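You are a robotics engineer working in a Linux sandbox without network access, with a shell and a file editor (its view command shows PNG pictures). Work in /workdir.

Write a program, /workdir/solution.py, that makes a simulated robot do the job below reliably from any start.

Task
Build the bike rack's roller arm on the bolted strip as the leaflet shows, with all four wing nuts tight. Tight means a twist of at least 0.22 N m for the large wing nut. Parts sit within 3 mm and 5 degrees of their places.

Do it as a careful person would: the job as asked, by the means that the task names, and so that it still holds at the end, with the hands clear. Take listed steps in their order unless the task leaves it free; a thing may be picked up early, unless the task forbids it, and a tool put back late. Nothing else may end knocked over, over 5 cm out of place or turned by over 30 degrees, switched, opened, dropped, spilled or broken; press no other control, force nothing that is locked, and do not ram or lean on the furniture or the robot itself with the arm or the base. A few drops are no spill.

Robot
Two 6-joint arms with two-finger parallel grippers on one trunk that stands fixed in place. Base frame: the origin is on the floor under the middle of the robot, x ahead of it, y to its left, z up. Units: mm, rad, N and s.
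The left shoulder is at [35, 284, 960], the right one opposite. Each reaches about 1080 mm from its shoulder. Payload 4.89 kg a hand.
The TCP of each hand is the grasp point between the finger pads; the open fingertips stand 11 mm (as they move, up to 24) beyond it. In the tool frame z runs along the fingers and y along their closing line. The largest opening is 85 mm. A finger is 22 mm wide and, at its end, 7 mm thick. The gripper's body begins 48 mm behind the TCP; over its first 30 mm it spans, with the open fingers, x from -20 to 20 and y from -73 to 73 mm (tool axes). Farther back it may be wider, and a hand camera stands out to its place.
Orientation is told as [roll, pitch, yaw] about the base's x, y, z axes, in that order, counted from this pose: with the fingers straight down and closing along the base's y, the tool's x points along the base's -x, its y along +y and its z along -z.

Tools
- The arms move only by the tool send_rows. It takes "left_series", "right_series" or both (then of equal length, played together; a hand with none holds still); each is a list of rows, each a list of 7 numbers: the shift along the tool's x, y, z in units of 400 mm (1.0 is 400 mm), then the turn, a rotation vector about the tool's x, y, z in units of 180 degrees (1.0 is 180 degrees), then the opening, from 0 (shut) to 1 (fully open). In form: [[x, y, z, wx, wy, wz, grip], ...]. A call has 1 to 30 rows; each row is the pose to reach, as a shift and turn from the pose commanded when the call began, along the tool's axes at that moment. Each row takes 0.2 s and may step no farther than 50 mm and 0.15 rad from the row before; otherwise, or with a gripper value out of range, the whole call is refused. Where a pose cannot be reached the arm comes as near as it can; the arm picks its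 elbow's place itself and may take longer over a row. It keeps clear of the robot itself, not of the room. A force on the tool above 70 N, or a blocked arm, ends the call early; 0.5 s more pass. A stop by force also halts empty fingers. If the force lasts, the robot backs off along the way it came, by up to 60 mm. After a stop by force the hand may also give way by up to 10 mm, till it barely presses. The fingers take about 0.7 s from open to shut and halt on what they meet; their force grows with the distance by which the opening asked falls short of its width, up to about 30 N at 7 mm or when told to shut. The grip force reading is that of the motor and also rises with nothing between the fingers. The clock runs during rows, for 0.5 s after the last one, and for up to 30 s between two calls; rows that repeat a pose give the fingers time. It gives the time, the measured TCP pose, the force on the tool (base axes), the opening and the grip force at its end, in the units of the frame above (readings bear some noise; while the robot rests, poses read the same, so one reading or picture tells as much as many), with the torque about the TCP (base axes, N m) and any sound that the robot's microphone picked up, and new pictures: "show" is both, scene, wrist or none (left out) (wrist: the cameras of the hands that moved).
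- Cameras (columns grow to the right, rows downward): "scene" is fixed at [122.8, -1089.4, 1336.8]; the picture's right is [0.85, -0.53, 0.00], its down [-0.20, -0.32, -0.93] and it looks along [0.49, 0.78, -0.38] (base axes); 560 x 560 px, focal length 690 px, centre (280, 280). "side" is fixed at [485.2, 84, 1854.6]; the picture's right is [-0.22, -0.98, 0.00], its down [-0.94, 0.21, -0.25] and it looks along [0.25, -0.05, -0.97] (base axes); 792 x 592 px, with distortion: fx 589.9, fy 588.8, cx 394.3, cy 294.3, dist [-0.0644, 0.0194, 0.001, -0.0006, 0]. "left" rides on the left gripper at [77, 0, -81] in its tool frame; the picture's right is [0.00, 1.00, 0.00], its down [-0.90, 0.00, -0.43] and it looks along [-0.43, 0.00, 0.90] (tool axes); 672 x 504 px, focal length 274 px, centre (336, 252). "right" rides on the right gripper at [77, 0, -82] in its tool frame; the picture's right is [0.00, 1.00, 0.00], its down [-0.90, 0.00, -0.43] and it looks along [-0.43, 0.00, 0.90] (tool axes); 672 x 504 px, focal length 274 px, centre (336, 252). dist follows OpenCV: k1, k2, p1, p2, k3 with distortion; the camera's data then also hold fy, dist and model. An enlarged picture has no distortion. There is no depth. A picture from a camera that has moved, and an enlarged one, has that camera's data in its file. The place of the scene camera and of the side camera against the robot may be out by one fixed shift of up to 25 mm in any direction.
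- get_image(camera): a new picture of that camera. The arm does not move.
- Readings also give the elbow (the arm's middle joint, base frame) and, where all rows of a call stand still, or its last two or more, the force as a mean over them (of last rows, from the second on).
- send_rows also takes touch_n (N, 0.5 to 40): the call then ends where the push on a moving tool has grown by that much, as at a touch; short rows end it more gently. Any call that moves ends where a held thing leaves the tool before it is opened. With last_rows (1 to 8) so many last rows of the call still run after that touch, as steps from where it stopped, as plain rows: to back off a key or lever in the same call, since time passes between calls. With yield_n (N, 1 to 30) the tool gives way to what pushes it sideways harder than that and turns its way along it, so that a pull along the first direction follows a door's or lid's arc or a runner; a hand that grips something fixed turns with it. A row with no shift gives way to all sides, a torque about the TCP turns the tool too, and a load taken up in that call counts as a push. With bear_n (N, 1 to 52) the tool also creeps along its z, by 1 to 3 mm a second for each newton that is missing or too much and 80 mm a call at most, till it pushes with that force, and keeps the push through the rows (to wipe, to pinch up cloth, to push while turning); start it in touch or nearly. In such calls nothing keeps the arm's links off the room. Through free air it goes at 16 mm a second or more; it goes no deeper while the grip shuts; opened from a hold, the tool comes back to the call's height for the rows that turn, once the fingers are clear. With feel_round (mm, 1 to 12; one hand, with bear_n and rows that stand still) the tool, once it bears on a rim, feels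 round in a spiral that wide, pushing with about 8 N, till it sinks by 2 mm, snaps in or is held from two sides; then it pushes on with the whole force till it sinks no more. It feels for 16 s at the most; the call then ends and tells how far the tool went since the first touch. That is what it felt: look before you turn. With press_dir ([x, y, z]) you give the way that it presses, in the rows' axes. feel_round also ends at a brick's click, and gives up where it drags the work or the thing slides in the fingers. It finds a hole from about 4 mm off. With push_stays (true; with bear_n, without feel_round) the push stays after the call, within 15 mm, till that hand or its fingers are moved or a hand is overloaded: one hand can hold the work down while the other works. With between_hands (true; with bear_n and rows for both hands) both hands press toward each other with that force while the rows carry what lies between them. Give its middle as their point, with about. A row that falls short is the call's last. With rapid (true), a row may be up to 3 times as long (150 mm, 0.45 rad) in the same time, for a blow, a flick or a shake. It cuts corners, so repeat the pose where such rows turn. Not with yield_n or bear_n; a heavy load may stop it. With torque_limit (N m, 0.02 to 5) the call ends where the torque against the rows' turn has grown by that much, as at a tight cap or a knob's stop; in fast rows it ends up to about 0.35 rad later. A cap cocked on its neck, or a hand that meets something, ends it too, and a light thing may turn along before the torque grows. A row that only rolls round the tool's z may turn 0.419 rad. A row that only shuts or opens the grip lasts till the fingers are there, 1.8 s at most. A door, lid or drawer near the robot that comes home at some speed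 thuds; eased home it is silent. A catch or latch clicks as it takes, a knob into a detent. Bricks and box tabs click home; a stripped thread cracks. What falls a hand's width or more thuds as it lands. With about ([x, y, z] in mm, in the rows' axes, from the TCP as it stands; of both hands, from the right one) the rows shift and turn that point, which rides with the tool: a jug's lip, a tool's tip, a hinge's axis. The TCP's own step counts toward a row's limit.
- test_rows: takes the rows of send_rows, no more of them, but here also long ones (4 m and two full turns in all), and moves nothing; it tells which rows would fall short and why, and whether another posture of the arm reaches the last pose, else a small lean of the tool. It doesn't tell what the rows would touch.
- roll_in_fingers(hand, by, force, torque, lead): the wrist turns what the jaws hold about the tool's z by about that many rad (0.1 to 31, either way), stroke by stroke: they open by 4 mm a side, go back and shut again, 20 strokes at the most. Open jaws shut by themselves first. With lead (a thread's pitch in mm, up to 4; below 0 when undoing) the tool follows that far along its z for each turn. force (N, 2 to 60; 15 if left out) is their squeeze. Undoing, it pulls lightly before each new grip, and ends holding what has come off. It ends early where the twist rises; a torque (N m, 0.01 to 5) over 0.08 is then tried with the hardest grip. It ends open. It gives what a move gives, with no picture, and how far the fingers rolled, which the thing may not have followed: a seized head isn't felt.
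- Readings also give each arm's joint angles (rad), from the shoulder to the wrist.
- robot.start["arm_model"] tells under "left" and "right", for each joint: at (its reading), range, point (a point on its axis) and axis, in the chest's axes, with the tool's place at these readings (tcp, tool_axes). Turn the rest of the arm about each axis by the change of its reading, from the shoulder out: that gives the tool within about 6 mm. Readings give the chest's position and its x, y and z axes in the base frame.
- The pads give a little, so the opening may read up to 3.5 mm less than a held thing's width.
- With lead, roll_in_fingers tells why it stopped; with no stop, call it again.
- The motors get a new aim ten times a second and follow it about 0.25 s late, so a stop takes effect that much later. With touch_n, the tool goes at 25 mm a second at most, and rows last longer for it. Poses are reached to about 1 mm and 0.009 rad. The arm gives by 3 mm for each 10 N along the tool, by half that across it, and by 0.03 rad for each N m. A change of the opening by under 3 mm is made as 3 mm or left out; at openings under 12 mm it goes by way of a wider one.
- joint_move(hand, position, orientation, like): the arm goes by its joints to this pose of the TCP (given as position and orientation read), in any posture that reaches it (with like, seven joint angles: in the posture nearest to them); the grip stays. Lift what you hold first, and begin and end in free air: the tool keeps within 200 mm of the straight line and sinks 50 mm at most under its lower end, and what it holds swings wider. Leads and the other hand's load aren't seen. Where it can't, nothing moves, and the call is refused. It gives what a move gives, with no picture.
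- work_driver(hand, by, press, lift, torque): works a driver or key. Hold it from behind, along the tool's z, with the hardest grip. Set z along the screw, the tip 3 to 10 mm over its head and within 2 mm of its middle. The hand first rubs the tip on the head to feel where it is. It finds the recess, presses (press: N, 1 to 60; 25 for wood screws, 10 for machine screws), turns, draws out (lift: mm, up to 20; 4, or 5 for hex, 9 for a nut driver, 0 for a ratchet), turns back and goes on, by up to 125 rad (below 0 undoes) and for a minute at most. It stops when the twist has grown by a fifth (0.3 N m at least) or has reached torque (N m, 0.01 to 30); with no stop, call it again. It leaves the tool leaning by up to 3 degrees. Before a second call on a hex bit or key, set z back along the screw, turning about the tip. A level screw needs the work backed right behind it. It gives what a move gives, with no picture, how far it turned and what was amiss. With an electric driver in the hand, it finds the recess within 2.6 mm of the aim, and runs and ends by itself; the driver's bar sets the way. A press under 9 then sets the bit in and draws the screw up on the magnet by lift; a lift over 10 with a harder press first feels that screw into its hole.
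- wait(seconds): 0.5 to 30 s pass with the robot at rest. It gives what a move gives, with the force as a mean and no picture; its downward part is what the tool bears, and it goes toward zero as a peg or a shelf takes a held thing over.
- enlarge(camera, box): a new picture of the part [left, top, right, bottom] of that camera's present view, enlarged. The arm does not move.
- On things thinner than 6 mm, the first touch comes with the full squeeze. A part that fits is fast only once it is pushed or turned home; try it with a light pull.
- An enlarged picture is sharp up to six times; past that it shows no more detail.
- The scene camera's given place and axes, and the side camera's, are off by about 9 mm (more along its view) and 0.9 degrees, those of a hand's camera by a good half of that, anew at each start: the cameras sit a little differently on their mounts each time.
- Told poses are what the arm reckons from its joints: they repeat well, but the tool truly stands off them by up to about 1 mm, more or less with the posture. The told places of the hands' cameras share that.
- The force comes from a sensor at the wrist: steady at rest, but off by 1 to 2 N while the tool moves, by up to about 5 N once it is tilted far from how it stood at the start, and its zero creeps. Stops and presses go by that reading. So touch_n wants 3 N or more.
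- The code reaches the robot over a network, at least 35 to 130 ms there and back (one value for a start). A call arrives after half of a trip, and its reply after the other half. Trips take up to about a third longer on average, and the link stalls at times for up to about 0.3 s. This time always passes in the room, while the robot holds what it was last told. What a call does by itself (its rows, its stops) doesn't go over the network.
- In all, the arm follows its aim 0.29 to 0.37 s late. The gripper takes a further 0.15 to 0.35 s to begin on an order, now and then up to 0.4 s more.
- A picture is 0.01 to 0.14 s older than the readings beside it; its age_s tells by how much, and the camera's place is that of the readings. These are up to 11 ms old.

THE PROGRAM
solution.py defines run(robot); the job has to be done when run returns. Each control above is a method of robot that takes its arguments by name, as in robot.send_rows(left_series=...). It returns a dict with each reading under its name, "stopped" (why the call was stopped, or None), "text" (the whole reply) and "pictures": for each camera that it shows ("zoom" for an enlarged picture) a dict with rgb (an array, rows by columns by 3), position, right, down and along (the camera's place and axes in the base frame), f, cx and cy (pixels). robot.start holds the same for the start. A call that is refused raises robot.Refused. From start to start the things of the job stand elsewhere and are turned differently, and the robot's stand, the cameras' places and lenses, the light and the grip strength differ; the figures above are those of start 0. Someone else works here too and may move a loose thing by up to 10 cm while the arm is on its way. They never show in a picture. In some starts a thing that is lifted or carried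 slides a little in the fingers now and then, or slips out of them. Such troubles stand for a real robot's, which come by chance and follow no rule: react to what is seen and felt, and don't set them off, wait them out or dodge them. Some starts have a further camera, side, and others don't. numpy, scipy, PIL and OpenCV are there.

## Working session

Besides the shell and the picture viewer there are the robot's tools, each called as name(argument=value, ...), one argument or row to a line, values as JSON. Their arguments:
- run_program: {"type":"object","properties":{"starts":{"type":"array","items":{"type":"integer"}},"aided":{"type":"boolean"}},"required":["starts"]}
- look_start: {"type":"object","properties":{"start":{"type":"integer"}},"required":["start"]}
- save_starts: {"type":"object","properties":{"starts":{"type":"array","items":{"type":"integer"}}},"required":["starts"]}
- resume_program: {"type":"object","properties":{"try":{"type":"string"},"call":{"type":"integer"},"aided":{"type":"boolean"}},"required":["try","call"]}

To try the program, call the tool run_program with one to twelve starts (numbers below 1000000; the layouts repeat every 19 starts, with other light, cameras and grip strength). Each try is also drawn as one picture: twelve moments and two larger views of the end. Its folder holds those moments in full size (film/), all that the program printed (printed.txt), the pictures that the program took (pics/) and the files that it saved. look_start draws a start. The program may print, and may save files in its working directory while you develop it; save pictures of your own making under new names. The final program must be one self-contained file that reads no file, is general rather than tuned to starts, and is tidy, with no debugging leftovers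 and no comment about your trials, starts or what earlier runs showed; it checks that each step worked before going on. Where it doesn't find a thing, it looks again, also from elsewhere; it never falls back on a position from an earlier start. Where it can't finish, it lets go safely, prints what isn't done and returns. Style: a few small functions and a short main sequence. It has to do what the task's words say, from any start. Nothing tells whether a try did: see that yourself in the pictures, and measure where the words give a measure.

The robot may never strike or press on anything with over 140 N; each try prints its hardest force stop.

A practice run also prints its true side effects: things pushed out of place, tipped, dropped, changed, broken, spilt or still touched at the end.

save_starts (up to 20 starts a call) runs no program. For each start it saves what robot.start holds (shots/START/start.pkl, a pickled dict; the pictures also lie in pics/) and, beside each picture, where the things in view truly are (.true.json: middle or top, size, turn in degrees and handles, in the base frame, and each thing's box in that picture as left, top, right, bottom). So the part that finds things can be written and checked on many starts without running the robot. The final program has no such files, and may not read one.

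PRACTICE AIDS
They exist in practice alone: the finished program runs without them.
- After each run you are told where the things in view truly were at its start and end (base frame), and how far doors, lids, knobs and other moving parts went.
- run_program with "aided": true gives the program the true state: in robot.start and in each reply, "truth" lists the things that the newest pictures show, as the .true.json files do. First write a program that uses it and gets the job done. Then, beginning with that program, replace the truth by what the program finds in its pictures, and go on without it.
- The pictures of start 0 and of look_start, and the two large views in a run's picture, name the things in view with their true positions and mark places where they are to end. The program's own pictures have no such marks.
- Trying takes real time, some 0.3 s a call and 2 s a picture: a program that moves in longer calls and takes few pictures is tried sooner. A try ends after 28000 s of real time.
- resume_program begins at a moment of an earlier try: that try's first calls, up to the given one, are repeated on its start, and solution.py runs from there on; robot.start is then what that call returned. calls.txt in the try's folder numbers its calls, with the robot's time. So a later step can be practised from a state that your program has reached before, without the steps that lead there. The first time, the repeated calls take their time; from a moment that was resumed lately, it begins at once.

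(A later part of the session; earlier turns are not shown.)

```bash
cd /workdir; for s in 7017 7003; do echo "== $s"; tail -45 runs/031_start$s/log.txt | cut -c1-220; done; cat src/5_bench.py src/6_find.py
```

```text
== 7017
 132  466.7 odd 2.5s flange 0.67 [  4. -54.  40.] t89
 132  466.7 stock 1.6s lacks ['flange', 'roller'] clutter 16 co0.94 fo0.87 wa0.90 wa0.89 wa0.84 wa0.79 nu0.71/68 ro0.79 fl0.76 fl0.81 nu0.61 nu0.77 sp0.87 sp0.84 sp0.88 sp0.86 nu0.68 fl0.46
 138  482.3 stock 3.5s lacks ['flange', 'roller'] clutter 18 co0.94 fo0.87 wa0.90 wa0.89 wa0.84 wa0.79 nu0.71/68 ro0.79 fl0.76 fl0.81 nu0.61 nu0.77 sp0.87 sp0.87 sp0.88 sp0.86 nu0.79
 138  482.3 odd 4.3s flange
 144  500.2 stock 1.9s lacks ['flange', 'roller'] clutter 18 co0.94 fo0.87 wa0.90 wa0.89 wa0.84 wa0.79 nu0.82 ro0.83 fl0.79 fl0.84 nu0.61 nu0.77 sp0.87 sp0.87 sp0.90 sp0.86 nu0.79
 144  500.2 odd 3.1s flange 0.70 [  7. -50.  40.] t89
 144  500.2 stock 1.3s lacks ['roller'] clutter 18 co0.94 fo0.87 wa0.90 wa0.89 wa0.84 wa0.79 nu0.82 ro0.83 fl0.79 fl0.84 nu0.61 nu0.77 sp0.87 sp0.87 sp0.90 sp0.86 nu0.79 fl0.71
 144  500.2 pick flange right cost 134 tilt 51 twist 29 open 60 grasp 6 
 148  521.4   locate flange 26 0.18 d[0. 0. 0.] a[0. 0. 0.] at [  6.4 -50.7  39.9] r1 e-1
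 148  521.4 PRINT Trying again: the flange is not where it was.
 153  526.5 stock 24.0s lacks ['flange', 'roller', 'nut'] clutter 18 co0.94 fo0.87 wa0.90 wa0.89 wa0.84 wa0.79 ro0.83 fl0.79 fl0.84 nu0.61 nu0.77 sp0.87 sp0.87 sp0.90 sp0.86 nu0.79
 153  526.5 odd 5.2s flange 0.59 [11. 30. 40.] t79
 153  526.5 stock 23.2s lacks ['flange', 'roller', 'nut'] clutter 18 co0.94 fo0.87 wa0.90 wa0.89 wa0.84 wa0.79 ro0.83 fl0.79 fl0.84 nu0.61 nu0.77 sp0.87 sp0.87 sp0.90 sp0.86 nu0.79
 158  558.8 stock 22.4s lacks ['flange', 'roller'] clutter 19 co0.94 fo0.87 wa0.90 wa0.89 wa0.84 wa0.79 ro0.83 fl0.79 fl0.84 nu0.61 nu0.77 sp0.87 sp0.87 sp0.90 sp0.86 nu0.81 nu0.84/84
 158  558.8 odd 4.2s flange 0.55 [  29. -147.   40.] t87
 158  558.8 stock 3.6s lacks ['flange', 'roller'] clutter 19 co0.94 fo0.87 wa0.90 wa0.89 wa0.84 wa0.79 ro0.83 fl0.79 fl0.84 nu0.61 nu0.77 sp0.87 sp0.87 sp0.90 sp0.86 nu0.81 nu0.84/84 fl0.55/87
 164  599.7 stock 2.5s lacks ['flange', 'roller'] clutter 19 co0.94 fo0.87 wa0.90 wa0.89 wa0.84 wa0.79 ro0.83 fl0.79 fl0.84 nu0.61 nu0.77 sp0.87 sp0.87 sp0.90 sp0.86 nu0.81 nu0.84/84
 164  599.7 odd 3.3s flange 0.61 [ -2. -57.  39.] t90
 164  599.7 stock 2.4s lacks ['flange', 'roller'] clutter 19 co0.94 fo0.87 wa0.90 wa0.89 wa0.84 wa0.79 ro0.83 fl0.79 fl0.84 nu0.61 nu0.77 sp0.87 sp0.87 sp0.90 sp0.86 nu0.81 nu0.84/84
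 170  617.3 stock 2.0s lacks ['flange', 'roller'] clutter 19 co0.94 fo0.87 wa0.90 wa0.89 wa0.84 wa0.79 ro0.83 fl0.79 fl0.84 nu0.61 nu0.77 sp0.87 sp0.87 sp0.90 sp0.86 nu0.81 nu0.84/84
 170  617.3 odd 3.3s flange 0.61 [  4. -35.  40.] t90
 170  617.3 stock 2.0s lacks ['flange', 'roller'] clutter 22 co0.94 fo0.87 wa0.90 wa0.89 wa0.84 wa0.79 ro0.83 fl0.79 fl0.84 nu0.61 nu0.77 sp0.87 sp0.87 sp0.90 sp0.86 nu0.81 nu0.84/84
 175  627.7 stock 3.6s lacks ['flange', 'roller'] clutter 20 co0.94 fo0.87 wa0.90 wa0.89 wa0.84 wa0.79 ro0.83 fl0.79 fl0.84 nu0.61 nu0.60 sp0.87 sp0.87 sp0.90 sp0.86 nu0.81 nu0.84/84
 175  627.7 odd 4.5s flange 0.64 [  9. -41.  40.] t89
 175  627.7 stock 2.8s lacks ['roller'] clutter 21 co0.94 fo0.87 wa0.90 wa0.89 wa0.84 wa0.79 ro0.83 fl0.79 fl0.84 nu0.61 nu0.60 sp0.87 sp0.87 sp0.90 sp0.86 nu0.81 nu0.84/84 fl0.64
 175  627.7 pick flange right cost 121 tilt 46 twist 97 open 60 grasp 6 
 178  649.7   locate flange 26 0.11 d[0. 0. 0.] a[0. 0. 0.] at [  9.2 -41.3  40.1] r-0 e-1
 178  649.7 PRINT Trying again: the flange is not where it was.
 183  656.2 stock 3.1s lacks ['flange', 'roller'] clutter 22 co0.94 fo0.87 wa0.90 wa0.89 wa0.84 wa0.79 ro0.83 fl0.79 fl0.84 nu0.61 nu0.61 sp0.87 sp0.87 sp0.90 sp0.86 nu0.81 nu0.84/84
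 183  656.2 odd 4.6s flange 0.57 [  20. -143.   40.] t78
 183  656.2 stock 2.9s lacks ['flange', 'roller'] clutter 22 co0.94 fo0.87 wa0.90 wa0.89 wa0.84 wa0.79 ro0.83 fl0.79 fl0.84 nu0.61 nu0.61 sp0.87 sp0.87 sp0.90 sp0.86 nu0.81 nu0.84/84 fl0.57/78
 188  669.3 stock 3.7s lacks ['flange', 'roller'] clutter 23 co0.94 fo0.87 wa0.90 wa0.89 wa0.84 wa0.79 ro0.83 fl0.79 fl0.84 nu0.61 nu0.61 sp0.87 sp0.87 sp0.90 sp0.86 nu0.81 nu0.84/84
 188  669.3 odd 4.6s flange
 194  688.6 stock 1.6s lacks ['flange', 'roller'] clutter 23 co0.94 fo0.87 wa0.90 wa0.89 wa0.84 wa0.79 ro0.83 fl0.79 fl0.84 nu0.61 nu0.61 sp0.87 sp0.87 sp0.90 sp0.86 nu0.81 nu0.84/84
 194  688.6 odd 3.5s flange 0.62 [ -3. -56.  40.] t90
 194  688.6 stock 1.5s lacks ['flange', 'roller'] clutter 23 co0.94 fo0.87 wa0.90 wa0.89 wa0.84 wa0.79 ro0.83 fl0.79 fl0.84 nu0.61 nu0.61 sp0.87 sp0.87 sp0.90 sp0.86 nu0.81 nu0.84/84
 200  704.6 stock 1.9s lacks ['flange', 'roller'] clutter 23 co0.94 fo0.87 wa0.90 wa0.89 wa0.84 wa0.79 ro0.83 fl0.79 fl0.84 nu0.61 nu0.61 sp0.87 sp0.87 sp0.90 sp0.87 nu0.81 nu0.84/84
 200  704.6 odd 3.5s flange 0.64 [  4. -35.  40.] t90
 200  704.6 stock 1.7s lacks ['roller'] clutter 26 co0.94 fo0.87 wa0.90 wa0.89 wa0.84 wa0.79 ro0.83 fl0.79 fl0.84 nu0.61 nu0.61 sp0.87 sp0.87 sp0.90 sp0.87 nu0.81 nu0.84/84 fl0.64
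 200  704.6 pick flange right cost 103 tilt 45 twist -44 open 60 grasp 6 
 203  720.1   locate flange 26 0.37 d[0. 0. 0.] a[0. 0. 0.] at [  4.1 -34.5  40.4] r2 e0
 203  720.1 PRINT Trying again: the flange is not where it was.
 203  720.1 PRINT FAILED no flange could be put on
 203  720.1 PRINT Not done: no flange could be put on. Still to do: flange, roller, roller, flange, flange, spacer, spacer, fork, spacer, spacer, cover, washer, washer, washer, washer, nut, nut, nut, nut.
 205  727.2 END
== 7003
 315  682.5   locate fork 7 0.75 d[-0.2 -0.2  0.1] a[ 0. -0. -0.] at [ 71.9 330.4  19.6] r0 e90
 315  682.5    settle 0 [0.1 0.5 0.2] 0.30
 316  684.5    shut 40.40 F [ 0.5 -0.1 -0.3]
 316  684.5   picked True w 40.40 of 40.30
 318  689.8   hold True tight 0.70 broad 0.71 d[ 0.2  0.  -0.1] a[ 0.3 -0.2  0.1] w 40.40
 318  689.8   bolts 0.74 d[ 0.3  0.7 -0. ] a[0.  0.  0.1] total d[0.9 0.4 0. ] a[ 0.  -0.   0.1]
 322  695.2    settle 3 [ 0.7  0.3 -0.1] 0.29
 323  701.7    feel free left [ 0.1 -0.4  1.3] F [-0.3  0.3  0.8] 
 325  703.2   seated 0.7 0.56 d[-0.4 -0.2 -0.2] a[-0.5 -0.8 -0.1]
 325  703.2 === seat 9 spacer [45. 61.] cpu 113 23:12:18
 325  703.2 pick spacer right cost 8 tilt 0 twist -18 open 51 grasp 0 
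 329  716.7   locate spacer 26 0.85 d[-0.2  0.4  0.5] a[ 0.   0.1 -0.1] at [  69.1 -438.1   15.6] r-0 e90
 330  720.4    feel free left [-0.4  0.4  0.6] F [ 0.4 -0.3 -0.1] 
 331  720.4   locate spacer 7 0.81 d[-0.2  0.1  0.2] a[ 0.1 -0.1  0.1] at [  68.9 -438.1   15.7] r-0 e90
 331  720.4    settle 0 [-0.2  0.3  0.4] 0.13
 332  722.8    shut 36.80 F [ 0.  -0.2 -0.1]
 332  722.8   picked True w 36.80 of 37
 334  729.0   hold True tight 0.82 broad 0.82 d[ 0.   0.1 -0.6] a[ 0.3 -0.2  0. ] w 36.80
 334  729.0   bolts 0.80 d[-0.7 -1.2  0.1] a[-0.  0.  0.] total d[ 0.2 -0.8  0.1] a[-0.  -0.   0.1]
 338  733.8    settle 3 [ 0.3 -0.3 -0.7] 0.18
 339  739.6    feel free left [ 0.8 -0.2  1.3] F [ 0.  -0.1  2.1] 
 341  741.1   seated 0.1 0.85 d[ 0.6 -0.2  0.1] a[-0.1 -0.1  0.3]
 341  741.1 === seat 10 spacer [-45.  61.] cpu 114 23:13:01
 341  741.1 pick spacer left cost 81 tilt 60 twist -73 open 51 grasp 3 
 346  758.9   locate spacer 26 0.93 d[ 0.7 -0.   0. ] a[ 0.5 -0.2 -0. ] at [-117.9  -96.1   18.9] r0 e-0
 347  763.4    feel free left [-0.  -0.1 -0.4] F [-0.7  0.4  3.4] 
 348  763.4   locate spacer 7 0.90 d[-0.  -0.1 -0.2] a[0.1 0.  0. ] at [-117.9  -96.3   18.7] r0 e-0
 348  763.4    settle 0 [-0.   0.1 -0.3] 0.39
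 349  766.0    shut 36.80 F [-0.7  0.3  3.4]
 349  766.0   picked True w 36.80 of 37
 350  770.8 PRINT DROP spacer row 13 [-73. -77. 135.]
 350  770.8 PRINT Trying again: dropped.
 356  783.4 stock 1.2s lacks ['spacer', 'nut'] clutter 10 co0.93 wa0.90 wa0.89 wa0.86 wa0.81 nu0.66 nu0.82 nu0.78 nu0.46 sp0.45
 356  783.4 odd 8.1s spacer
 361  795.4 stock 2.8s lacks ['spacer', 'nut'] clutter 13 co0.93 wa0.90 wa0.89 wa0.86 wa0.81 nu0.66 nu0.82 nu0.78 nu0.45
 361  795.4 odd 9.5s spacer 0.95 [-67. -64.  24.] t40
 361  795.4 stock 7.7s lacks ['nut'] clutter 12 co0.93 wa0.90 wa0.89 wa0.86 wa0.81 nu0.66 nu0.82 nu0.78 sp0.95/40 nu0.41
 361  795.4 PRINT Trying again: no spacer can be taken.
 366  822.5 stock 0.5s lacks ['nut'] clutter 12 co0.93 wa0.90 wa0.89 wa0.86 wa0.81 nu0.66 nu0.82 nu0.78 sp0.95/40 nu0.41
 366  822.5 PRINT Trying again: no spacer can be taken.
 371  828.2 stock 0.5s lacks ['nut'] clutter 12 co0.93 wa0.90 wa0.89 wa0.86 wa0.81 nu0.66 nu0.82 nu0.78 sp0.95/40 nu0.41
 371  828.2 PRINT Trying again: no spacer can be taken.
 371  828.2 PRINT FAILED no spacer could be put on
 371  828.2 PRINT Not done: no spacer could be put on. Still to do: spacer, cover, washer, washer, washer, washer, nut, nut, nut, nut.
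 373  839.1 END
# ---------------------------------------------------------------- the bench and what lies on it

@dataclass(eq=False)
class Part:
    kind: str
    T: np.ndarray
    share: float = 0.6  # how well the last picture bore it out
    moves: int = 0      # how often it was set down elsewhere
    misses: list = field(default_factory=list)  # the tool's poses in which taking it went wrong

    @property
    def shape(self):
        return SHAPE[self.kind]

    @property
    def centre(self):
        return apply(self.T, self.shape.centre)

    @property
    def points(self):
        return apply(self.T, self.shape.points)


SEATS = [Part(kind, pose([0, y, z])) for kind, ys, z in LEAFLET for y in ys]  # in the strip's frame


class Relief:
    """A height map of the bench with the given solids on it."""
    CELL, XS, YS = 2.0, np.arange(-340, 340, 2.0), np.arange(-760, 760, 2.0)

    def __init__(self, frame, solids):
        self.frame, self.grown = frame, {}
        x, y = np.meshgrid(self.XS, self.YS, indexing="ij")
        self.top = np.where((MAT_X[0] <= x) & (x <= MAT_X[1]) & (abs(y) <= MAT_Y[1]), 0, TABLE).astype(np.float32)
        leaflet = (x > LEAFLET_FOOT) & (abs(y) < 225)
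        self.top[leaflet] = np.minimum(TABLE + (x[leaflet] - LEAFLET_FOOT) * 2.75, 280)
        self.top[(x > WALL) | ((x > DOOR[0]) & (y > DOOR[1]))] = 2000
        for solid in solids:
            corners = apply(inv(frame), solid.corners)
            outline, cover = cv2.convexHull(self.cells(corners, 16)[:, ::-1].copy()), np.zeros(self.top.shape, np.uint8)
            cv2.fillConvexPoly(cover, outline, 1, shift=4)
            np.maximum(self.top, corners[:, 2].max(), out=self.top, where=cover > 0)

    def cells(self, points, fine=1):
        cells = (points[..., :2] - [self.XS[0], self.YS[0]]) / self.CELL
        return np.rint(cells.clip(0, np.array(self.top.shape) - 1) * fine).astype(np.int32)

    def headroom(self, points, margin=0):
        """The least height of the points over whatever lies under them or within margin to the side."""
        n = 2 * round(margin / self.CELL) + 1
        if n not in self.grown:
            self.grown[n] = (cv2.dilate if n > 0 else cv2.erode)(self.top, np.ones((abs(n), abs(n)), np.uint8))
        points = apply(inv(self.frame), points)
        cells = self.cells(points)
        return (points[..., 2] - self.grown[n][cells[..., 0], cells[..., 1]]).min(-1)

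    def rested(self, shape, T, eye, margin=0):
        """The pose, moved along the line of sight till the shape rests on the bench."""
        ray = apply(T, shape.centre) - eye
        return shifted(T, -self.headroom(apply(T, shape.points), margin) * ray / ray[2])


class Bench:
    """What is known of the bench: its level frame, the loose strip, the parts and other things."""

    def __init__(self, frame, arms):
        self.frame, self.strip, self.arms = frame, frame, arms
        self.loose, self.mounted, self.clutter = [Part(kind, frame @ pose(p)) for kind, p in RESTS], [], []
        self.screwed = []   # for each nut on its bolt, the arm that turned it and the tool's last pose
        self.phantoms = []  # places where a close look showed no part after all

    def lacks(self, kind):
        known = sum(part.kind == kind and part.share > SURE for part in self.loose + self.mounted)
        return known < sum(seat.kind == kind for seat in SEATS)

    def on_seat(self, part):
        """Whether what was taken for a loose part is in truth one that has been mounted."""
        return any(seat.kind == part.kind and norm(part.centre - apply(self.strip, seat.centre)) < 10
                   for seat in self.mounted)

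    def note(self, part):
        """Enter a part in the list, in place of whatever was thought to lie there."""
        self.loose = [old for old in self.loose
                      if old.kind != part.kind or norm(old.centre - part.centre) > 14] + [part]
        self.clutter = [thing for thing in self.clutter if norm((thing.centre - part.centre)[:2]) > 35]

    def things(self, without=None):
        """The solids of all parts, which hide what lies behind them."""
        loose = [solid for part in self.loose if part is not without for solid in part.shape.at(part.T)]
        return loose + [solid for part in self.mounted for solid in part.shape.at(self.strip @ part.T)]

    def bolts(self):
        return [bolt.at(self.strip) for bolt in BOLTS]

    def fixtures(self):
        return [f.at(self.frame) for f in FIXTURES] + [STRIP.solids[0].at(self.strip)] + self.bolts()

    def relief(self, without=None, finished=False, under=np.inf):
        """The bench's heights as they are, or with the roller arm finished, or only of what reaches under a height."""
        to_come = [solid for seat in SEATS * finished for solid in seat.shape.at(self.strip @ seat.T)]
        solids = self.fixtures() + self.things(without) + self.clutter + to_come
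        return Relief(self.frame, [solid for solid in solids if solid.corners[:, 2].min() < under])

    def ground(self, height=-np.inf):
        """What loose parts may rest on: the low fixtures, and the fork and the cover if they lie under that height."""
        boards = [solid for part in self.loose if part.kind in BOARDS for solid in part.shape.at(part.T)]
        boards += [solid for part in self.mounted if part.kind in BOARDS
                   for solid in part.shape.at(self.strip @ part.T)]
        low = [f.at(self.frame) for f in FIXTURES + STRIP.solids[:1] if f.corners[:, 2].max() <= BOARD]
        return Relief(self.frame, low + [solid for solid in boards if solid.corners[:, 2].max() < height + 6])


# ---------------------------------------------------------------- finding parts

STEADY, LOOSE = [3, 3, 0.7, 1, 1, 10], [3, 3, 2, 8, 8, 10]  # slack for a part that lies flat, or anyhow
# The directions in a part that may point up when it lies on its side.
SIDES = dict(roller=[X], spacer=[X], nut=[X, turn(Z, 18.5) @ X, turn(Z, -18.5) @ X, turn(Y, 27.5) @ X])


@lru_cache(None)
def attitudes(kind, anyhow):
    """The ways a kind of part may be turned: as it rests on the flat, or anyhow."""
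    step = dict(spacer=11.25, nut=15, fork=4, cover=1.5).get(kind, 360)
    spins = np.arange(0, 360 / SPINS[kind] if step < 360 else 1, step)
    if kind in BOARDS:
        return [turn(Z, a) for a in spins]
    if anyhow:
        return [turn(Z, a) @ turn(Y, tilt) @ turn(Z, b)
                for tilt in range(10, dict(nut=180, washer=60).get(kind, 91), 16)
                for a in np.linspace(0, 360, round(22 * np.sin(np.radians(tilt))) + 2)[1:] for b in spins]
    return [turn(Z, a) for a in spins] + [turn(Z, a) @ swing(up, Z) for up in SIDES.get(kind, ())
                                          for a in range(0, 360 if kind == "nut" else 180, 10)]


def guesses_at(bench, kind, eye, spot, anyhow):
    """Poses in which a part resting on the bench would be seen in front of the spot."""
    shape, ground = SHAPE[kind], bench.ground(spot[2] - 10 * (kind in BOARDS))
    anchors = [(*hole, BOARD) for hole in dict(fork=HOLES[1:3], cover=HOLES).get(kind, [])] or [shape.centre]
    return [ground.rested(shape, pose(spot - R @ anchor, R), eye)
            for R in attitudes(kind, anyhow) for anchor in anchors]


def rests_near(part):
    """The poses in which the part could rest on the flat with about its present heading, the nearest first."""
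    poses = []
    for up in [Z, *SIDES.get(part.kind, ())]:
        ups = (part.T @ symmetries(part.kind))[:, :3, :3] @ up
        poses.append(pose(part.centre, swing(ups[ups[:, 2].argmax()], Z)) @ pose(-part.centre) @ part.T)
    return sorted(poses, key=partial(angle_between, part.T))


def refit(bench, part, view, radius):
    """Fit a loose part anew within radius of where it was; gives the pose and its share."""
    shape, view = part.shape, view.behind(bench.things(part) + bench.bolts())
    yaws = dict(spacer=(0, -12, 12), nut=(0, -12, 12), fork=(0, -4, 4), cover=(0, -1.5, 1.5)).get(part.kind, (0,))
    starts = [part.T] + [T for T in rests_near(part) if 5 < angle_between(T, part.T) < 42]
    guesses = [pose(part.centre) @ spin(Z, a) @ pose(-part.centre) @ T for a in yaws for T in starts]
    T, share = best_fit(shape, guesses, view, radius, LOOSE, 2 + len(starts), least=0.4, all_round=True)
    flat = rests_near(Part(part.kind, T))[0]
    if angle_between(flat, T) < 14:
        ground = bench.ground(apply(T, shape.points)[:, 2].min())
        rests = (ground.rested(shape, flat, view.T[:3, 3], margin) for margin in (0, -4))  # on a step, or next to it
        flat, its_share = max((fit(shape, rest, view, STEADY, least=0.4, all_round=True) for rest in rests),
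                              key=lambda entry: entry[1])
        if its_share > 0.75 * share:
            return flat, its_share
    return T, share


def identify(bench, view, spot, kinds, thorough):
    """The part that is seen in front of a spot of the mat's plane, or None."""
    astray = abs(apply(inv(bench.frame), spot)[1]) > MAT_Y[1] + 55  # among things that are no part of the kit
    best, most = None, SURE + 0.1 if astray else SEEN
    for anyhow in (False, True)[:1 + (thorough and not astray)]:
        for kind in kinds:
            if anyhow and most > SURE and kind != best.kind:
                continue
            guesses = guesses_at(bench, kind, view.T[:3, 3], spot, anyhow)
            radius, slack = dict(flange=28, roller=34, spacer=24, nut=24).get(kind, 14), LOOSE if anyhow else STEADY
            T, share = best_fit(SHAPE[kind], guesses, view, radius, slack, 4 + 8 * anyhow, least=0.8, all_round=True)
            if share - 0.05 * anyhow > most:
                best, most = Part(kind, T, share), share
    return best


class EdgeMap:
    """The edges on the bench that nothing known accounts for, seen from above."""
    XS, YS = np.arange(-228, 245, 1.0), np.arange(-640, 500, 1.0)

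    def __init__(self, view, frame):
        self.frame, self.eye = frame, apply(inv(frame), view.T[:3, 3])
        top, seen = view.top_view(np.log(cv2.GaussianBlur(view.light, (0, 0), 1) + 0.004), frame, self.XS, self.YS)
        g = (cv2.Sobel(top, cv2.CV_32F, 1, 0) + 1j * cv2.Sobel(top, cv2.CV_32F, 0, 1)) / 8
        energy = (abs(g) ** 2).mean(2) + 1e-9
        self.direction = (g * g).mean(2) / energy
        self.strength = np.clip((np.sqrt(energy) - 0.1) / 0.15, 0, 1) * seen
        self.erase([CARD.at(frame)])
        self.erase([side.at(frame) for side in MAT_SIDES], 5)

    def erase(self, solids, pen=10):
        for solid in solids:
            rays = apply(inv(self.frame), solid.corners) - self.eye
            flat = self.eye + rays * (self.eye[2] / np.maximum(-rays[:, 2:], 20))
            blot(self.strength, flat[:, 1::-1] - [self.YS[0], self.XS[0]], pen)

    def busiest(self):
        """The spot with the most edges of all directions around it, and their amount."""
        near, aligned = partial(shrunk, k=1 / 3, blur=3.5), self.strength * self.direction
        amount = near(self.strength) - np.hypot(near(aligned.real.copy()), near(aligned.imag.copy()))
        i, j = np.unravel_index(amount.argmax(), amount.shape)
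        return apply(self.frame, [self.XS[3 * i + 1], self.YS[3 * j + 1], 0]), amount[i, j]


def take_stock(bench, view):
    """Bring the list of loose parts, and of other things in the way, up to date with a view."""
    for part in list(bench.loose):
        if view.behind(bench.things(part)).screened(part.points).mean() < 0.4:
            found = Part(part.kind, *refit(bench, part, view, 5))
            if found.share < SEEN:
                bench.loose.remove(part)
            elif found.share > part.share or norm(found.centre - part.centre) > 3:
                part.T, part.share = found.T, found.share
    bench.clutter = [thing for thing in bench.clutter if view.screened(thing.centre[None])[0]]
    edges, ground = EdgeMap(view, bench.frame), bench.ground()
    edges.erase(bench.fixtures() + bench.things() + view.screens)
    for _ in range(30):
        spot, amount = edges.busiest()
        if amount < 0.045:
            break
        kinds = [kind for kind in SHAPE if bench.lacks(kind)]
        uneven = ground.headroom(spot[None], 36) < ground.headroom(spot[None], -36) - 5
        part = identify(bench, view.behind(bench.things()), spot, kinds, uneven)
        unknown = prism(ring(16, 12), 0, 45).at(pose(spot))
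        if part:
            part.T, part.share = refit(bench, part, view, 2)
            bench.loose.append(part)
        else:
            bench.clutter.append(unknown)
        edges.erase(part.shape.at(part.T) if part else [unknown])


def fallen_on_bolts(bench, view, kind):
    """Parts of a kind fitted to the places where they would rest if they had fallen onto a bolt."""
    for seat in SEATS[len(bench.mounted):]:
        if seat.kind == kind:
            T = shifted(bench.strip @ seat.T, (BOLT_TOP - NUT_ENTRY - seat.T[2, 3]) * (kind == "nut") * Z)
            guesses = [T @ spin(Z, a) for a in range(0, 180 if kind == "nut" else 45 if kind == "spacer" else 1, 15)]
            yield Part(kind, *best_fit(seat.shape, guesses, view, 3, [1, 1, 0.7, 1, 1, 8], least=0.6, all_round=True))


@lru_cache(None)
def tumbles(kind):
    """The ways a board may be turned once it has fallen."""
    if kind == "cover":
        return [turn(Z, a) @ turn(X, b) @ turn(Y, c)
                for a in range(-24, 25, 3) for b in (-16, 0, 16) for c in range(0, 180, 15)]
    return [turn(Z, a) @ turn(Y, tilt) @ turn(Z, b - a) for tilt in range(0, 91, 18)
            for a in np.linspace(0, 360, round(20 * np.sin(np.radians(tilt))) + 2)[1:] for b in range(0, 360, 10)]


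def sharpened(shape, T, view, steps, ignored):
    """A rough pose made better by searching ever finer turns (degrees) and distances around it."""
    for spread in (1, 0.5, 0.25):
        centre = apply(T, shape.centre)
        near = [pose(centre + (view.T[:3, 3] - centre) * nearer * spread, turn(np.radians(steps) * k * spread))
                @ pose(-centre) @ T for nearer in (-0.035, 0, 0.035) for k in itertools.product((-1, 0, 1), repeat=3)]
        T = (search(shape, near, view, 16 * spread, 1, ignored * (spread > 0.3)) + [T])[0]
    return T


def reddest(view):
    """The line of sight to the middle of the reddest patch in a view, and how red that is."""
    light = shrunk(view.light, 1 / 8, 1) + 0.003
    red = cv2.GaussianBlur(np.log(light[..., 0] / light[..., 1]), (0, 0), 2)
    middle = 8 * np.median(np.argwhere(red > 0.8 * red.max()), 0)[::-1] + 3.5
    return view.T[:3, :3] @ [*(middle - view.centre) / view.f, 1], red.max()


def fallen_boards(bench, view, kind):
    """Fits of a board that leans or stands on edge: the fork where the view is red, the cover along the strip."""
    shape, eye, known = SHAPE[kind], view.T[:3, 3], bench.fixtures() + bench.things()
    relief, ignored = Relief(bench.frame, known), known + [solid.at(bench.frame) for solid in MAT_SIDES + [CARD]]
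    ray, redness = reddest(view)
    if kind == "cover":
        spots = apply(bench.frame, [(35, 0, z) for z in (20, 65, 110)])
        radius, steps, least = 85, (8, 9, 1.5), 0.9
    elif redness > 1.5:
        spots = eye + np.outer(bench.frame[2, 3] + [25, 60] - eye[2], ray) / ray[2]
        radius, steps, least = 40, (9, 9, 4), 0.6
    else:
        return
    guesses = [pose(spot, bench.frame[:3, :3] @ R) @ pose(-shape.centre) for R in tumbles(kind) for spot in spots]
    clear = view.behind(bench.things())
    for T in search(shape, guesses, view, radius, 24, ignored):
        T = sharpened(shape, T, clear, steps, ignored)
        part = Part(kind, *fit(shape, T, clear, [3, 3, 8, 6, 6, 3], least=least, all_round=True))
        rests = relief.headroom(part.points, -4) > -8 and relief.headroom(part.points, 6) < 8
        if rests and (kind == "fork" or part.share > 0.76):  # the cover's straight edges are easily mistaken
            yield part


def search_odd_places(bench, view, kind):
    """Look for a missing part on the boards, at the bolts and pegs, and wherever something unknown was seen."""
    ground, clear = bench.ground(np.inf), view.behind(bench.things())
    tops = apply(bench.frame, [(x, y, 0) for x in range(-75, 126, 25) for y in range(-400, 401, 25)])
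    spots = [(spot, False) for spot in tops[ground.headroom(tops[:, None]) < 1 - BOARD]]
    spots += [(spot, True) for spot in apply(bench.frame, [(*place, 0) for place in HOLES + PEGS])]
    spots = [(spot - ground.headroom(spot[None]) * Z, anyhow) for spot, anyhow in spots]
    spots += [(thing.corners[:12].mean(0), True) for thing in bench.clutter]
    found = [identify(bench, clear, spot, [kind], anyhow) for spot, anyhow in spots
             if not clear.screened(spot[None] + 4 * Z)[0]] + list(fallen_on_bolts(bench, clear, kind))
    found += fallen_boards(bench, view, kind) if kind in BOARDS else []
    known = bench.phantoms + [part.centre for part in bench.loose if part.share > SURE]
    found = [part for part in found if part and part.share > SURE - 0.03 and not bench.on_seat(part)
             and all(norm(part.centre - place) > 7 for place in known)]
    return max(found, key=lambda part: part.share, default=None)


def rough_bench(view):
    """The bench's frame from the pattern of strip, cleats and cover on the mat, and how well it matches."""
    red = np.log(view.tone[..., 0] ** 2 / view.tone[..., 1])
    x, y = np.meshgrid(np.arange(-60, 119, 3.0), np.arange(-225, 226, 3.0), indexing="ij")
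    pattern = ((abs(abs(x - 50) - 50) < 20) & (abs(y) < 167)) | ((abs(x) < 32) & (abs(abs(y) - 160) < 21))
    xs, ys, matches = np.arange(-360, 420, 3.0), np.arange(-600, 600, 3.0), []
    grain = np.random.default_rng(0).uniform(0, 0.02, (len(xs), len(ys))).astype(np.float32)
    for yaw in np.arange(-24, 25, 1.5):
        frame = pose([750, 0, BENCH_HEIGHT + 20], turn(Z, yaw))
        top, seen = view.top_view(red, frame, xs, ys)
        top = np.where(seen, top, np.median(top[seen])) + grain
        match = cv2.matchTemplate(top, pattern.astype(np.float32), cv2.TM_CCOEFF_NORMED)
        i, j = np.unravel_index(match.argmax(), match.shape)
        matches.append((frame @ pose([xs[i] - x[0, 0], ys[j] - y[0, 0], -20]), match.max()))
    return max(matches, key=lambda entry: entry[1])


def exact_bench(view, rough):
    """The bench's level frame, from the edges of the strip, its bolts and the cover."""
    shape = bolted_strip().add(rectangle(19, 166.5, (100, 0)), 12, 27).drill(4.7, 12, 27, np.add(HOLES, (100, 0)))
    guesses = [rough @ pose(z * Z, turn(Z, a)) for a in (-1.5, 0, 1.5) for z in range(-24, 25, 6)]
    T, share = best_fit(shape, guesses, view, 24, [4, 4, 8, 0.15, 0.15, 1.5], 6)
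    return levelled(T), share
```

```bash
cd /workdir; cat dev/ed.py; cp -r src src_031b 2>/dev/null; for s in 7005 7018 7001 7004 7013 7008 7009 7015 7006 7002; do echo "== $s"; grep -E "PRINT|STOP|SOUND" runs/031_start$s/log.txt | grep -v "Trying again: dropped" | cut -c1-150 | sed 's/PRINT //'; done
```

```text
def sub(f,a,b):
    s=open(f).read(); assert s.count(a)==1,(f,a,s.count(a)); open(f,'w').write(s.replace(a,b))
def between(f,a,b,new):
    s=open(f).read(); i=s.index(a); j=s.index(b,i) if b else len(s); open(f,'w').write(s[:i]+new+s[j:])
== 7005
  27   75.5 SOUND heard: thud
  27   75.5 DROP flange row 9 [ 21. 119. 141.]
  41  113.3 Trying again: the flange is not where it was.
  60  158.5 Trying again: the flange is not where it was.
 106  261.3 SOUND heard: thud
 106  261.3 DROP roller row 9 [ 19. 146. 167.]
 134  317.4 Trying again: the roller is not where it was.
 147  347.3 DROP roller row 2 [ 56. 153. 168.]
 235  548.3 SOUND heard: thud
 235  548.3 DROP spacer row 13 [ 13.  59. 154.]
 249  585.1 DROP spacer row 9 [ 14.  58. 153.]
 279  651.9 DROP spacer row 7 [  49. -210.  140.]
 411  925.1 SOUND heard: thud
 411  925.1 DROP washer row 8 [  4. -94. 138.]
 496 1098.9 DROP nut row 6 [ -64. -211.  123.]
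 518 1166.7 SOUND heard: thud
 518 1166.7 DROP nut row 14 [ -58. -172.  127.]
 584 1336.8 DROP nut row 2 [-132. -342.   42.]
 672 1526.5 DROP nut row 15 [-70. 199.  44.]
 693 1571.8 Trying again: something is in the way of the nut.
 729 1647.5 SOUND heard: thud
 729 1647.5 DROP nut row 12 [-31. 252. 122.]
 771 1736.9 DROP nut row 9 [-114. -171.   40.]
 828 1846.6 The roller arm is built and its wing nuts are tight.
== 7018
  56  144.4 SOUND heard: thud
  56  144.4 DROP roller row 9 [ 20. 146. 168.]
  80  189.4 Trying again: there is no room for the roller.
 146  330.1 Trying again: the spacer is not where it was.
 174  388.2 SOUND heard: thud
 174  388.2 DROP spacer row 15 [ 19. -40. 153.]
 344  746.7 DROP nut row 10 [ -86. -353.   41.]
 490 1078.8 DROP nut row 12 [ -84. -276.   43.]
 504 1104.0 DROP nut row 7 [ -81. -275.   44.]
 546 1231.4 The roller arm is built and its wing nuts are tight.
== 7001
  78  189.8 Trying again: the roller left the fingers.
  91  210.3 DROP roller row 6 [-55.  19. 150.]
 103  229.2 SOUND heard: thud
 103  229.2 DROP roller row 7 [-10. -75. 175.]
 153  338.7 SOUND heard: thud
 153  338.7 DROP flange row 15 [-45.  91. 130.]
 237  524.2 Trying again: the spacer left the fingers.
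 334  721.7 DROP washer row 6 [   4. -247.  140.]
 346  742.3 SOUND heard: thud
 346  742.3 DROP washer row 12 [   9. -101.  138.]
 450  955.8 DROP nut row 15 [  70. -324.   48.]
 509 1087.4 DROP nut row 13 [  16. -322.   81.]
 540 1158.5 SOUND heard: thud
 540 1158.5 DROP nut row 7 [ -69. -214.  171.]
 586 1282.0 DROP nut row 7 [ -91. -251.   43.]
 632 1442.0 SOUND heard: thud
 632 1442.0 DROP nut row 10 [ -50. -222.  127.]
 667 1540.8 The roller arm is built and its wing nuts are tight.
== 7004
  35   91.0 Trying again: the flange is not where it was.
  47  110.9 DROP flange row 5 [-62. 242.  73.]
  79  183.5 SOUND heard: thud
  79  183.5 DROP roller row 10 [ 20. 147. 167.]
 113  273.3 Trying again: the roller is not where it was.
 128  314.8 SOUND heard: thud
 128  314.8 DROP roller row 13 [   4. -111.  169.]
 156  378.6 DROP roller row 11 [-11. -89. 158.]
 169  402.0 SOUND heard: thud
 169  402.0 DROP roller row 7 [  18. -135.  159.]
 237  537.4 DROP flange row 2 [-133.  407.   45.]
 317  715.9 DROP spacer row 12 [  55. -164.  133.]
 329  734.9 SOUND heard: thud
 329  734.9 DROP spacer row 5 [ 44. -91. 139.]
 420  905.8 DROP washer row 5 [   3. -274.  140.]
 466  991.7 DROP nut row 6 [-126. -301.   43.]
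 482 1024.1 DROP nut row 6 [  57. -394.   42.]
 588 1266.5 SOUND heard: thud
 588 1266.5 DROP nut row 3 [-107.  131.  122.]
 625 1375.7 DROP nut row 9 [-90. 135. 126.]
 707 1573.7 The roller arm is built and its wing nuts are tight.
== 7013
  55  124.0 SOUND heard: thud
  55  124.0 DROP roller row 5 [  5. 146. 165.]
  68  142.3 SOUND heard: thud
  68  142.3 DROP roller row 5 [ 18. 147. 167.]
 115  232.0 DROP flange row 2 [-29. 326.  44.]
 175  346.3 Trying again: the spacer is not where it was.
 221  444.5 DROP spacer row 15 [  5.  22. 150.]
 353  698.0 DROP nut row 8 [ -75. -308.   42.]
 406  812.7 SOUND heard: thud
 406  812.7 DROP nut row 11 [-112. -120.  121.]
 468  962.0 DROP nut row 14 [ -76. -238.   43.]
 515 1077.9 DROP nut row 10 [ -83. -275.   44.]
 574 1183.4 The roller arm is built and its wing nuts are tight.
== 7008
  61  156.0 DROP roller row 11 [ 20. 146. 167.]
 103  246.5 SOUND heard: thud
 103  246.5 DROP roller row 7 [ 56. 135. 172.]
 190  454.3 SOUND heard: thud
 190  454.3 DROP spacer row 9 [ 32. -83. 156.]
 218  506.8 DROP spacer row 13 [ 19. -41. 154.]
 341  758.2 SOUND heard: thud
 341  758.2 DROP washer row 7 [   3. -149.  139.]
 386  839.1 DROP washer row 7 [   7. -226.  114.]
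 418  905.8 DROP nut row 9 [  37. -401.   57.]
 435  943.5 DROP nut row 4 [-139.  -58.   93.]
 454  987.1 Trying again: the nut left the fingers.
 526 1138.2 DROP nut row 9 [ -63. -219.  146.]
 547 1192.4 Trying again: the nut left the fingers.
 565 1246.2 DROP nut row 11 [ -39. -144.  147.]
 586 1295.9 Trying again: something is in the way of the nut.
 635 1404.0 SOUND heard: thud
 635 1404.0 DROP nut row 7 [ -35. -159.  144.]
 719 1626.8 DROP nut row 2 [ -84. -278.   42.]
 737 1656.7 DROP nut row 13 [ -90. -276.   44.]
 752 1681.1 DROP nut row 9 [ -84. -275.   45.]
 793 1752.6 Trying again: the nut sits askew in the fingers.
 832 1827.9 The roller arm is built and its wing nuts are tight.
== 7009
  56  135.7 SOUND heard: thud
  56  135.7 DROP roller row 9 [ 19. 146. 167.]
  84  209.6 Trying again: the roller is not where it was.
 103  256.8 SOUND heard: thud
 103  256.8 DROP roller row 9 [ 44. 115. 168.]
 181  437.3 SOUND heard: thud
 181  437.3 DROP spacer row 7 [-24. -72. 144.]
 307  697.2 DROP washer row 11 [  6. -18. 149.]
 416  922.7 DROP nut row 7 [-138. -374.   43.]
 434  967.9 DROP nut row 13 [ -22. -373.   44.]
 505 1127.3 DROP nut row 9 [ -84. -275.   43.]
 520 1157.9 Trying again: the arm fell short.
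 526 1164.5 FAILED no nut could be put on
 526 1164.5 Not done: no nut could be put on. Still to do: nut, nut.
== 7015
  22   58.2 DROP flange row 4 [-60. 239. 125.]
  53  121.1 DROP flange row 12 [-75. 134. 128.]
 107  238.6 STOP stopped in row 11 (right hand): the held thing left the tool; the commanded pose is now the measured one [0.2 0.2 0.4]
 107  238.6 DROP roller row 15 [-64. -19. 150.]
 174  393.6 DROP spacer row 8 [  62. -119.  137.]
 329  719.1 DROP washer row 15 [  7. -37. 138.]
 378  822.1 DROP nut row 15 [ -77. -265.   44.]
 457 1018.1 DROP nut row 6 [ -60. -265.   46.]
 473 1043.5 Trying again: the nut left the fingers.
 522 1165.6 Trying again: something is in the way of the nut.
 528 1172.1 FAILED no nut could be put on
 528 1172.1 Not done: no nut could be put on. Still to do: nut, nut.
== 7006
  22   68.1 DROP flange row 2 [  1. 259.  99.]
  35   89.5 DROP flange row 10 [ 19. 162. 141.]
  64  151.0 DROP flange row 9 [-44. 189.  94.]
  77  187.8 DROP flange row 2 [-54. 240. 149.]
 107  258.1 SOUND heard: thud
 107  258.1 DROP roller row 10 [ 20. 147. 167.]
 183  443.1 DROP flange row 11 [-73. 194.  50.]
 214  510.3 DROP spacer row 4 [  70. -203.  112.]
 226  530.5 SOUND heard: thud
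 226  530.5 DROP spacer row 6 [  59. -146.  136.]
 254  585.5 SOUND heard: thud
 254  585.5 DROP spacer row 10 [  33. -205.  137.]
 266  603.1 DROP spacer row 4 [  36. -244.  157.]
 328  735.1 SOUND heard: thud
 328  735.1 DROP spacer row 4 [ 134. -271.  134.]
 409  896.6 DROP washer row 14 [  9. -38. 138.]
 497 1065.7 DROP nut row 15 [ -80. -283.   46.]
 559 1219.5 DROP nut row 2 [ -77. -325.   41.]
 603 1319.9 Trying again: no nut can be taken.
 626 1365.4 DROP nut row 13 [ -97. -231.   70.]
 642 1397.3 Trying again: the arm fell short.
 648 1404.1 FAILED no nut could be put on
 648 1404.1 Not done: no nut could be put on. Still to do: nut.
== 7002
  59  154.9 SOUND heard: thud
  59  154.9 DROP roller row 10 [ 20. 146. 167.]
  72  174.3 SOUND heard: thud
  72  174.3 DROP roller row 12 [ 20. 146. 167.]
 103  238.2 Trying again: the roller is not where it was.
 239  549.0 SOUND heard: thud
 239  549.0 DROP spacer row 15 [ 10.   3. 157.]
 257  593.0 SOUND heard: thud
 257  593.0 DROP spacer row 11 [ -31. -232.  134.]
 288  670.3 DROP spacer row 10 [ 20. -99. 150.]
 380  860.1 DROP spacer row 12 [ 12. -59. 152.]
 456 1007.3 SOUND heard: thud
 456 1007.3 DROP washer row 5 [   1. -268.  140.]
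 554 1197.0 SOUND heard: thud
 554 1197.0 DROP nut row 9 [-67.  97. 117.]
 625 1430.2 DROP nut row 2 [-38. 256.  46.]
 755 1807.3 DROP nut row 2 [-126.    7.   41.]
 771 1839.5 DROP nut row 8 [ -74. -229.   49.]
 789 1872.8 Trying again: the arm fell short.
 795 1878.9 FAILED no nut could be put on
 795 1878.9 Not done: no nut could be put on. Still to do: nut, nut.
```

```bash
cd /workdir; awk '$1>=680 && $1<=712' runs/031_start7005/log.txt | cut -c1-170; echo; awk '$1>=572 && $1<=605' runs/031_start7008/log.txt | cut -c1-170; echo; awk '$1>=62 && $1<=95' runs/031_start7018/log.txt | cut -c1-170; echo;  awk '$1>=590 && $1<=622' runs/031_start7006/log.txt | cut -c1-170
```

```text
 682 1549.6   locate nut 26 0.80 d[ 0.7 -0.3 -0.4] a[0.6 0.  1.7] at [-89.6 182.5   6.6] r-0 e-27
 683 1553.9    feel free left [0.1 0.8 0.2] F [0.  2.4 0.2] 
 684 1553.9   locate nut 7 0.79 d[-0.1  0.2  0.3] a[-0.2 -0.4  0. ] at [-89.7 182.6   6.9] r-0 e-27
 687 1557.5    settle 3 [0.1 0.5 0.1] 0.20
 688 1559.4    feel free left [0.4 0.5 1.1] F [0.6 2.7 3. ] 
 689 1561.8    shut 40.00 F [-2.2  1.9  9. ]
 689 1561.8   picked True w 40.00 of 39.80
 689 1561.8 set_down
 692 1570.6   hold True tight 0.72 broad 0.75 d[ 0.3 -0.  -0.3] a[ 0.  -0.5  0.2] w 40.00
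 693 1571.8    feel free left [ 1.2 -5.1 36.6] F [1.  4.2 0.4] 
 693 1571.8 PRINT Trying again: something is in the way of the nut.
 693 1571.8 set_down
 695 1578.9   hold True tight 0.69 broad 0.73 d[-0. -0. -0.] a[-0.2  1.4 -0.2] w 40.00
 696 1582.8    feel touch left [0.3 0.  4. ] F [-0.3  1.5  1.3] 
 699 1585.9   locate nut 20 0.75 d[ 1.7 -2.2  0.4] a[13.9 11.9 -0.1] at [-104.1  172.8    8.6] r18 e0
 706 1598.3 stock 0.2s lacks [] clutter 13 nu0.75/31 nu0.75
 706 1598.3 pick nut left cost 207 tilt 14 twist 57 open 54 grasp pinch40L relay
 709 1606.1   locate nut 26 0.77 d[-0.3 -0.3 -0.1] a[ 0.  -0.9 -0.5] at [-104.3  172.5    8.5] r18 e-0
 710 1610.6    feel free left [ 0.1 -0.2  0.2] F [-0.3 -0.1 -1.4] 
 711 1610.6   locate nut 7 0.73 d[ 0.2 -0.1  0.1] a[-0.3  0.7  0.9] at [-104.2  172.4    8.7] r18 e0

 575 1273.0   locate nut 26 0.71 d[0.7 0.3 0.3] a[-0.6  0.2 -0.1] at [-159.3  -88.9    7.2] r-0 e-27
 576 1277.4    feel free left [-0.5 -0.2 -0.4] F [0.2 1.  0.9] 
 577 1277.4   locate nut 7 0.74 d[ 0.   0.3 -0.1] a[0.4 0.5 0.2] at [-159.2  -88.5    7. ] r0 e-27
 580 1280.9    settle 3 [ 0.4 -0.4  0.6] 0.45
 581 1283.0    feel touch left [ 0.3 -0.4  1.8] F [-0.4  1.2  1.7] 
 582 1285.4    shut 40.00 F [-0.8  0.4  5.1]
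 582 1285.4   picked True w 40.00 of 39.80
 582 1285.4 set_down
 582 1285.4   inward nut [-159.   -88.7    7. ] [0. 0. 9.] [19.  0. 15.]
 585 1294.7   hold True tight 0.62 broad 0.65 d[-0.2  0.1 -0.6] a[ 0.3  0.7 -0.1] w 40.00
 586 1295.9    feel free left [-1.9  3.5 36.7] F [0.5 3.4 2. ] 
 586 1295.9 PRINT Trying again: something is in the way of the nut.
 586 1295.9 set_down
 589 1309.4   hold True tight 0.62 broad 0.63 d[ 0.3 -0.1 -0.4] a[-0.1 -0.4 -0.1] w 40.00
 590 1312.9    feel touch left [-0.4  0.6  4.5] F [1.7 0.7 1.6] 
 593 1316.0   locate nut 20 0.66 d[-0.5  5.2 -0.4] a[ 0.8 -0.3  0.1] at [-84.8 155.9  10.6] r-0 e89
 598 1322.2 stock 0.2s lacks [] clutter 13 nu0.77/60 nu0.67 nu0.66
 598 1322.2 pick nut right cost 63 tilt 1 twist -24 open 30 grasp 0 
 602 1336.2   locate nut 26 0.77 d[-0.5  0.1  1.2] a[-0.8 -0.9  0.4] at [-85.3 156.   11.8] r-1 e89
 603 1340.4    feel free left [ 0.1 -0.3 -0.4] F [-1.9 -0.8 -0.4] 
 604 1340.4   locate nut 7 0.71 d[ 0.5  0.2 -1. ] a[0.4 0.8 0.3] at [-84.9 156.1  10.7] r-0 e89

  64  154.2   locate roller 26 0.64 d[ 0.1 -0.3  0.8] a[-0.   0.8  2.6] at [-125.9  236.8   30.8] r0 e89
  65  157.8    feel free left [0.4 0.3 0.5] F [ 0.1  0.2 -0.2] 
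  66  157.8   locate roller 7 0.61 d[ 0.5 -0.  -0.2] a[0.1 0.  0.6] at [-125.4  236.8   30.6] r0 e89
  66  157.8    settle 0 [-0.1  0.4  0.7] 0.57
  67  159.6    shut 34.00 F [0.  0.4 0. ]
  67  159.6   picked True w 34.00 of 34.50
  69  163.4   hold True tight 0.77 broad 0.76 d[-0.1  0.1  0.1] a[-0.  0. -0.] w 34.00
  69  163.4   bolts 0.80 d[-0.1  0.4  0. ] a[0. 0. 0.] total d[ 0.7 -0.3  0.1] a[0. 0. 0.]
  70  165.1    settle 0 [ 0.1 -0.3 -0. ] 0.05
  72  173.9    feel free left [ 0.8 -0.3  1.5] F [ 0.6 -0.1  2.6] 
  74  175.5   seated 0.6 0.68 d[-0.4  0.1  0.6] a[ 0.2  0.9 -0.1]
  74  175.5 === seat 3 roller [-141.5   23. ] cpu 41 23:01:14
  74  175.5 pick roller left cost 203 tilt 15 twist 44 open 48 grasp 11 relay
  77  183.2   locate roller 26 0.63 d[ 0.5 -0.1  0.3] a[ 0.2 -0.1 -0. ] at [ 53.3 229.4  17.2] r-15 e-0
  78  187.4    feel free left [ 0.3  0.3 -0.1] F [0.9 0.8 0.4] 
  79  187.4   locate roller 7 0.67 d[0.  0.2 0. ] a[ 0.2 -0.2 -0. ] at [ 53.3 229.6  17.3] r-15 e-0
  79  187.4    settle 0 [ 0.2  0.1 -0.1] 0.35
  80  189.4    shut 34.80 F [1.  0.3 0.4]
  80  189.4   picked True w 34.80 of 34.50
  80  189.4 set_down
  80  189.4 PRINT Trying again: there is no room for the roller.
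  80  189.4 set_down
  82  194.9   hold True tight 0.76 broad 0.78 d[-0.2 -0.1  0. ] a[-0.  0.  0.] w 34.80
  83  198.8    feel touch left [-0.7  0.2  4.6] F [-1.6  0.2  0. ] 
  86  201.8   locate roller 20 0.74 d[4.3 4.3 0.5] a[ 0.6 -0.2 -0.2] at [-58.5 279.6  30.5] r0 e89
  91  207.1 stock 0.4s lacks ['nut'] clutter 10 co0.93 fo0.83 wa0.90 wa0.88 wa0.85 wa0.80 fl0.84/22 fl0.79 nu0.60 nu0.72 nu0.63 sp0.87 sp0.86 sp0.82 nu0.55 sp0.77 ro0.86
  91  207.1 pick roller left cost 61 tilt 16 twist 3 open 48 grasp 2 
  94  213.2   locate roller 26 0.72 d[ 0.8 -0.1  0.8] a[0.2 0.2 2.5] at [-58.9 279.5  31.4] r1 e89
  95  216.8    feel free left [0.1 0.6 0.2] F [-0.5  0.8  0. ] 

 591 1292.1   hold True tight 0.69 broad 0.69 d[-0.9  0.1 -0.2] a[-0.2  3.3  0.1] w 16.80
 591 1292.1   bolts 0.79 d[ 0.4 -0.2 -0.4] a[ 0. -0.  1.] total d[ 1.1 -0.2 -0.9] a[-0.  -0.   1.2]
 592 1293.7    settle 0 [0.3 0.2 0.1] 0.12
 593 1295.9    feel touch left [0.1 0.2 3.5] F [ 0.9 -0.7  0.1] 
 594 1299.9    roll 323 - tw -159.8 [  2.1 142.  143.6] F [ 0.4 -1.4  4.3] M 0.03 w 17.30
 594 1299.9   started held [-0.7  0.1 28. ] tilt 2.76
 598 1305.5    settle 3 [0.5 0.  0.3] 0.33
 600 1311.8    roll 180 - tw -160.0 [  0.1 141.5 142.5] F [ 0.8 -0.8 -0.7] M 0.01 w 16.80
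 602 1318.3    roll 180 - tw -160.0 [  0.2 141.8 141.4] F [ 1.9  2.2 -0.7] M 0.03 w 16.80
 603 1319.9 === seat 19 nut [-141.5  110. ] cpu 163 23:35:19
 603 1319.9 PRINT Trying again: no nut can be taken.
 609 1328.3 stock 0.2s lacks [] clutter 14 nu0.87
 609 1328.3 pick nut right cost 281 tilt 34 twist 60 open 26 grasp 5 relay
 612 1336.2   locate nut 26 0.67 d[ 0.7 -0.  -2.8] a[33.6 -4.3 -1.3] at [-156.9  -50.1    7.8] r0 e0
 612 1336.2   picked False w 25.90 of 11.70
 612 1336.2 pick nut right cost 140 tilt 0 twist -15 open 54 grasp pinch40 relay
 615 1344.2   locate nut 26 0.71 d[-0.4 -0.2  0.6] a[-17.    1.9   0.8] at [-157.3  -50.3    8.4] r17 e-0
 615 1344.2   picked False w 54.10 of 39.80
 615 1344.2 pick nut right cost 165 tilt 13 twist -20 open 54 grasp pinch40L relay
 618 1348.7   locate nut 26 0.74 d[-0.1 -0.3  0. ] a[-0.4 -0.1 -0.2] at [-157.4  -50.5    8.4] r18 e-1
 619 1353.3    feel free left [-0.5  0.5  0.5] F [ 2.3 -0.2 -1. ] 
 620 1353.3   locate nut 7 0.71 d[ 0.3  0.2 -0.2] a[-0.3  0.2 -0.5] at [-157.1  -50.4    8.2] r18 e-0
```

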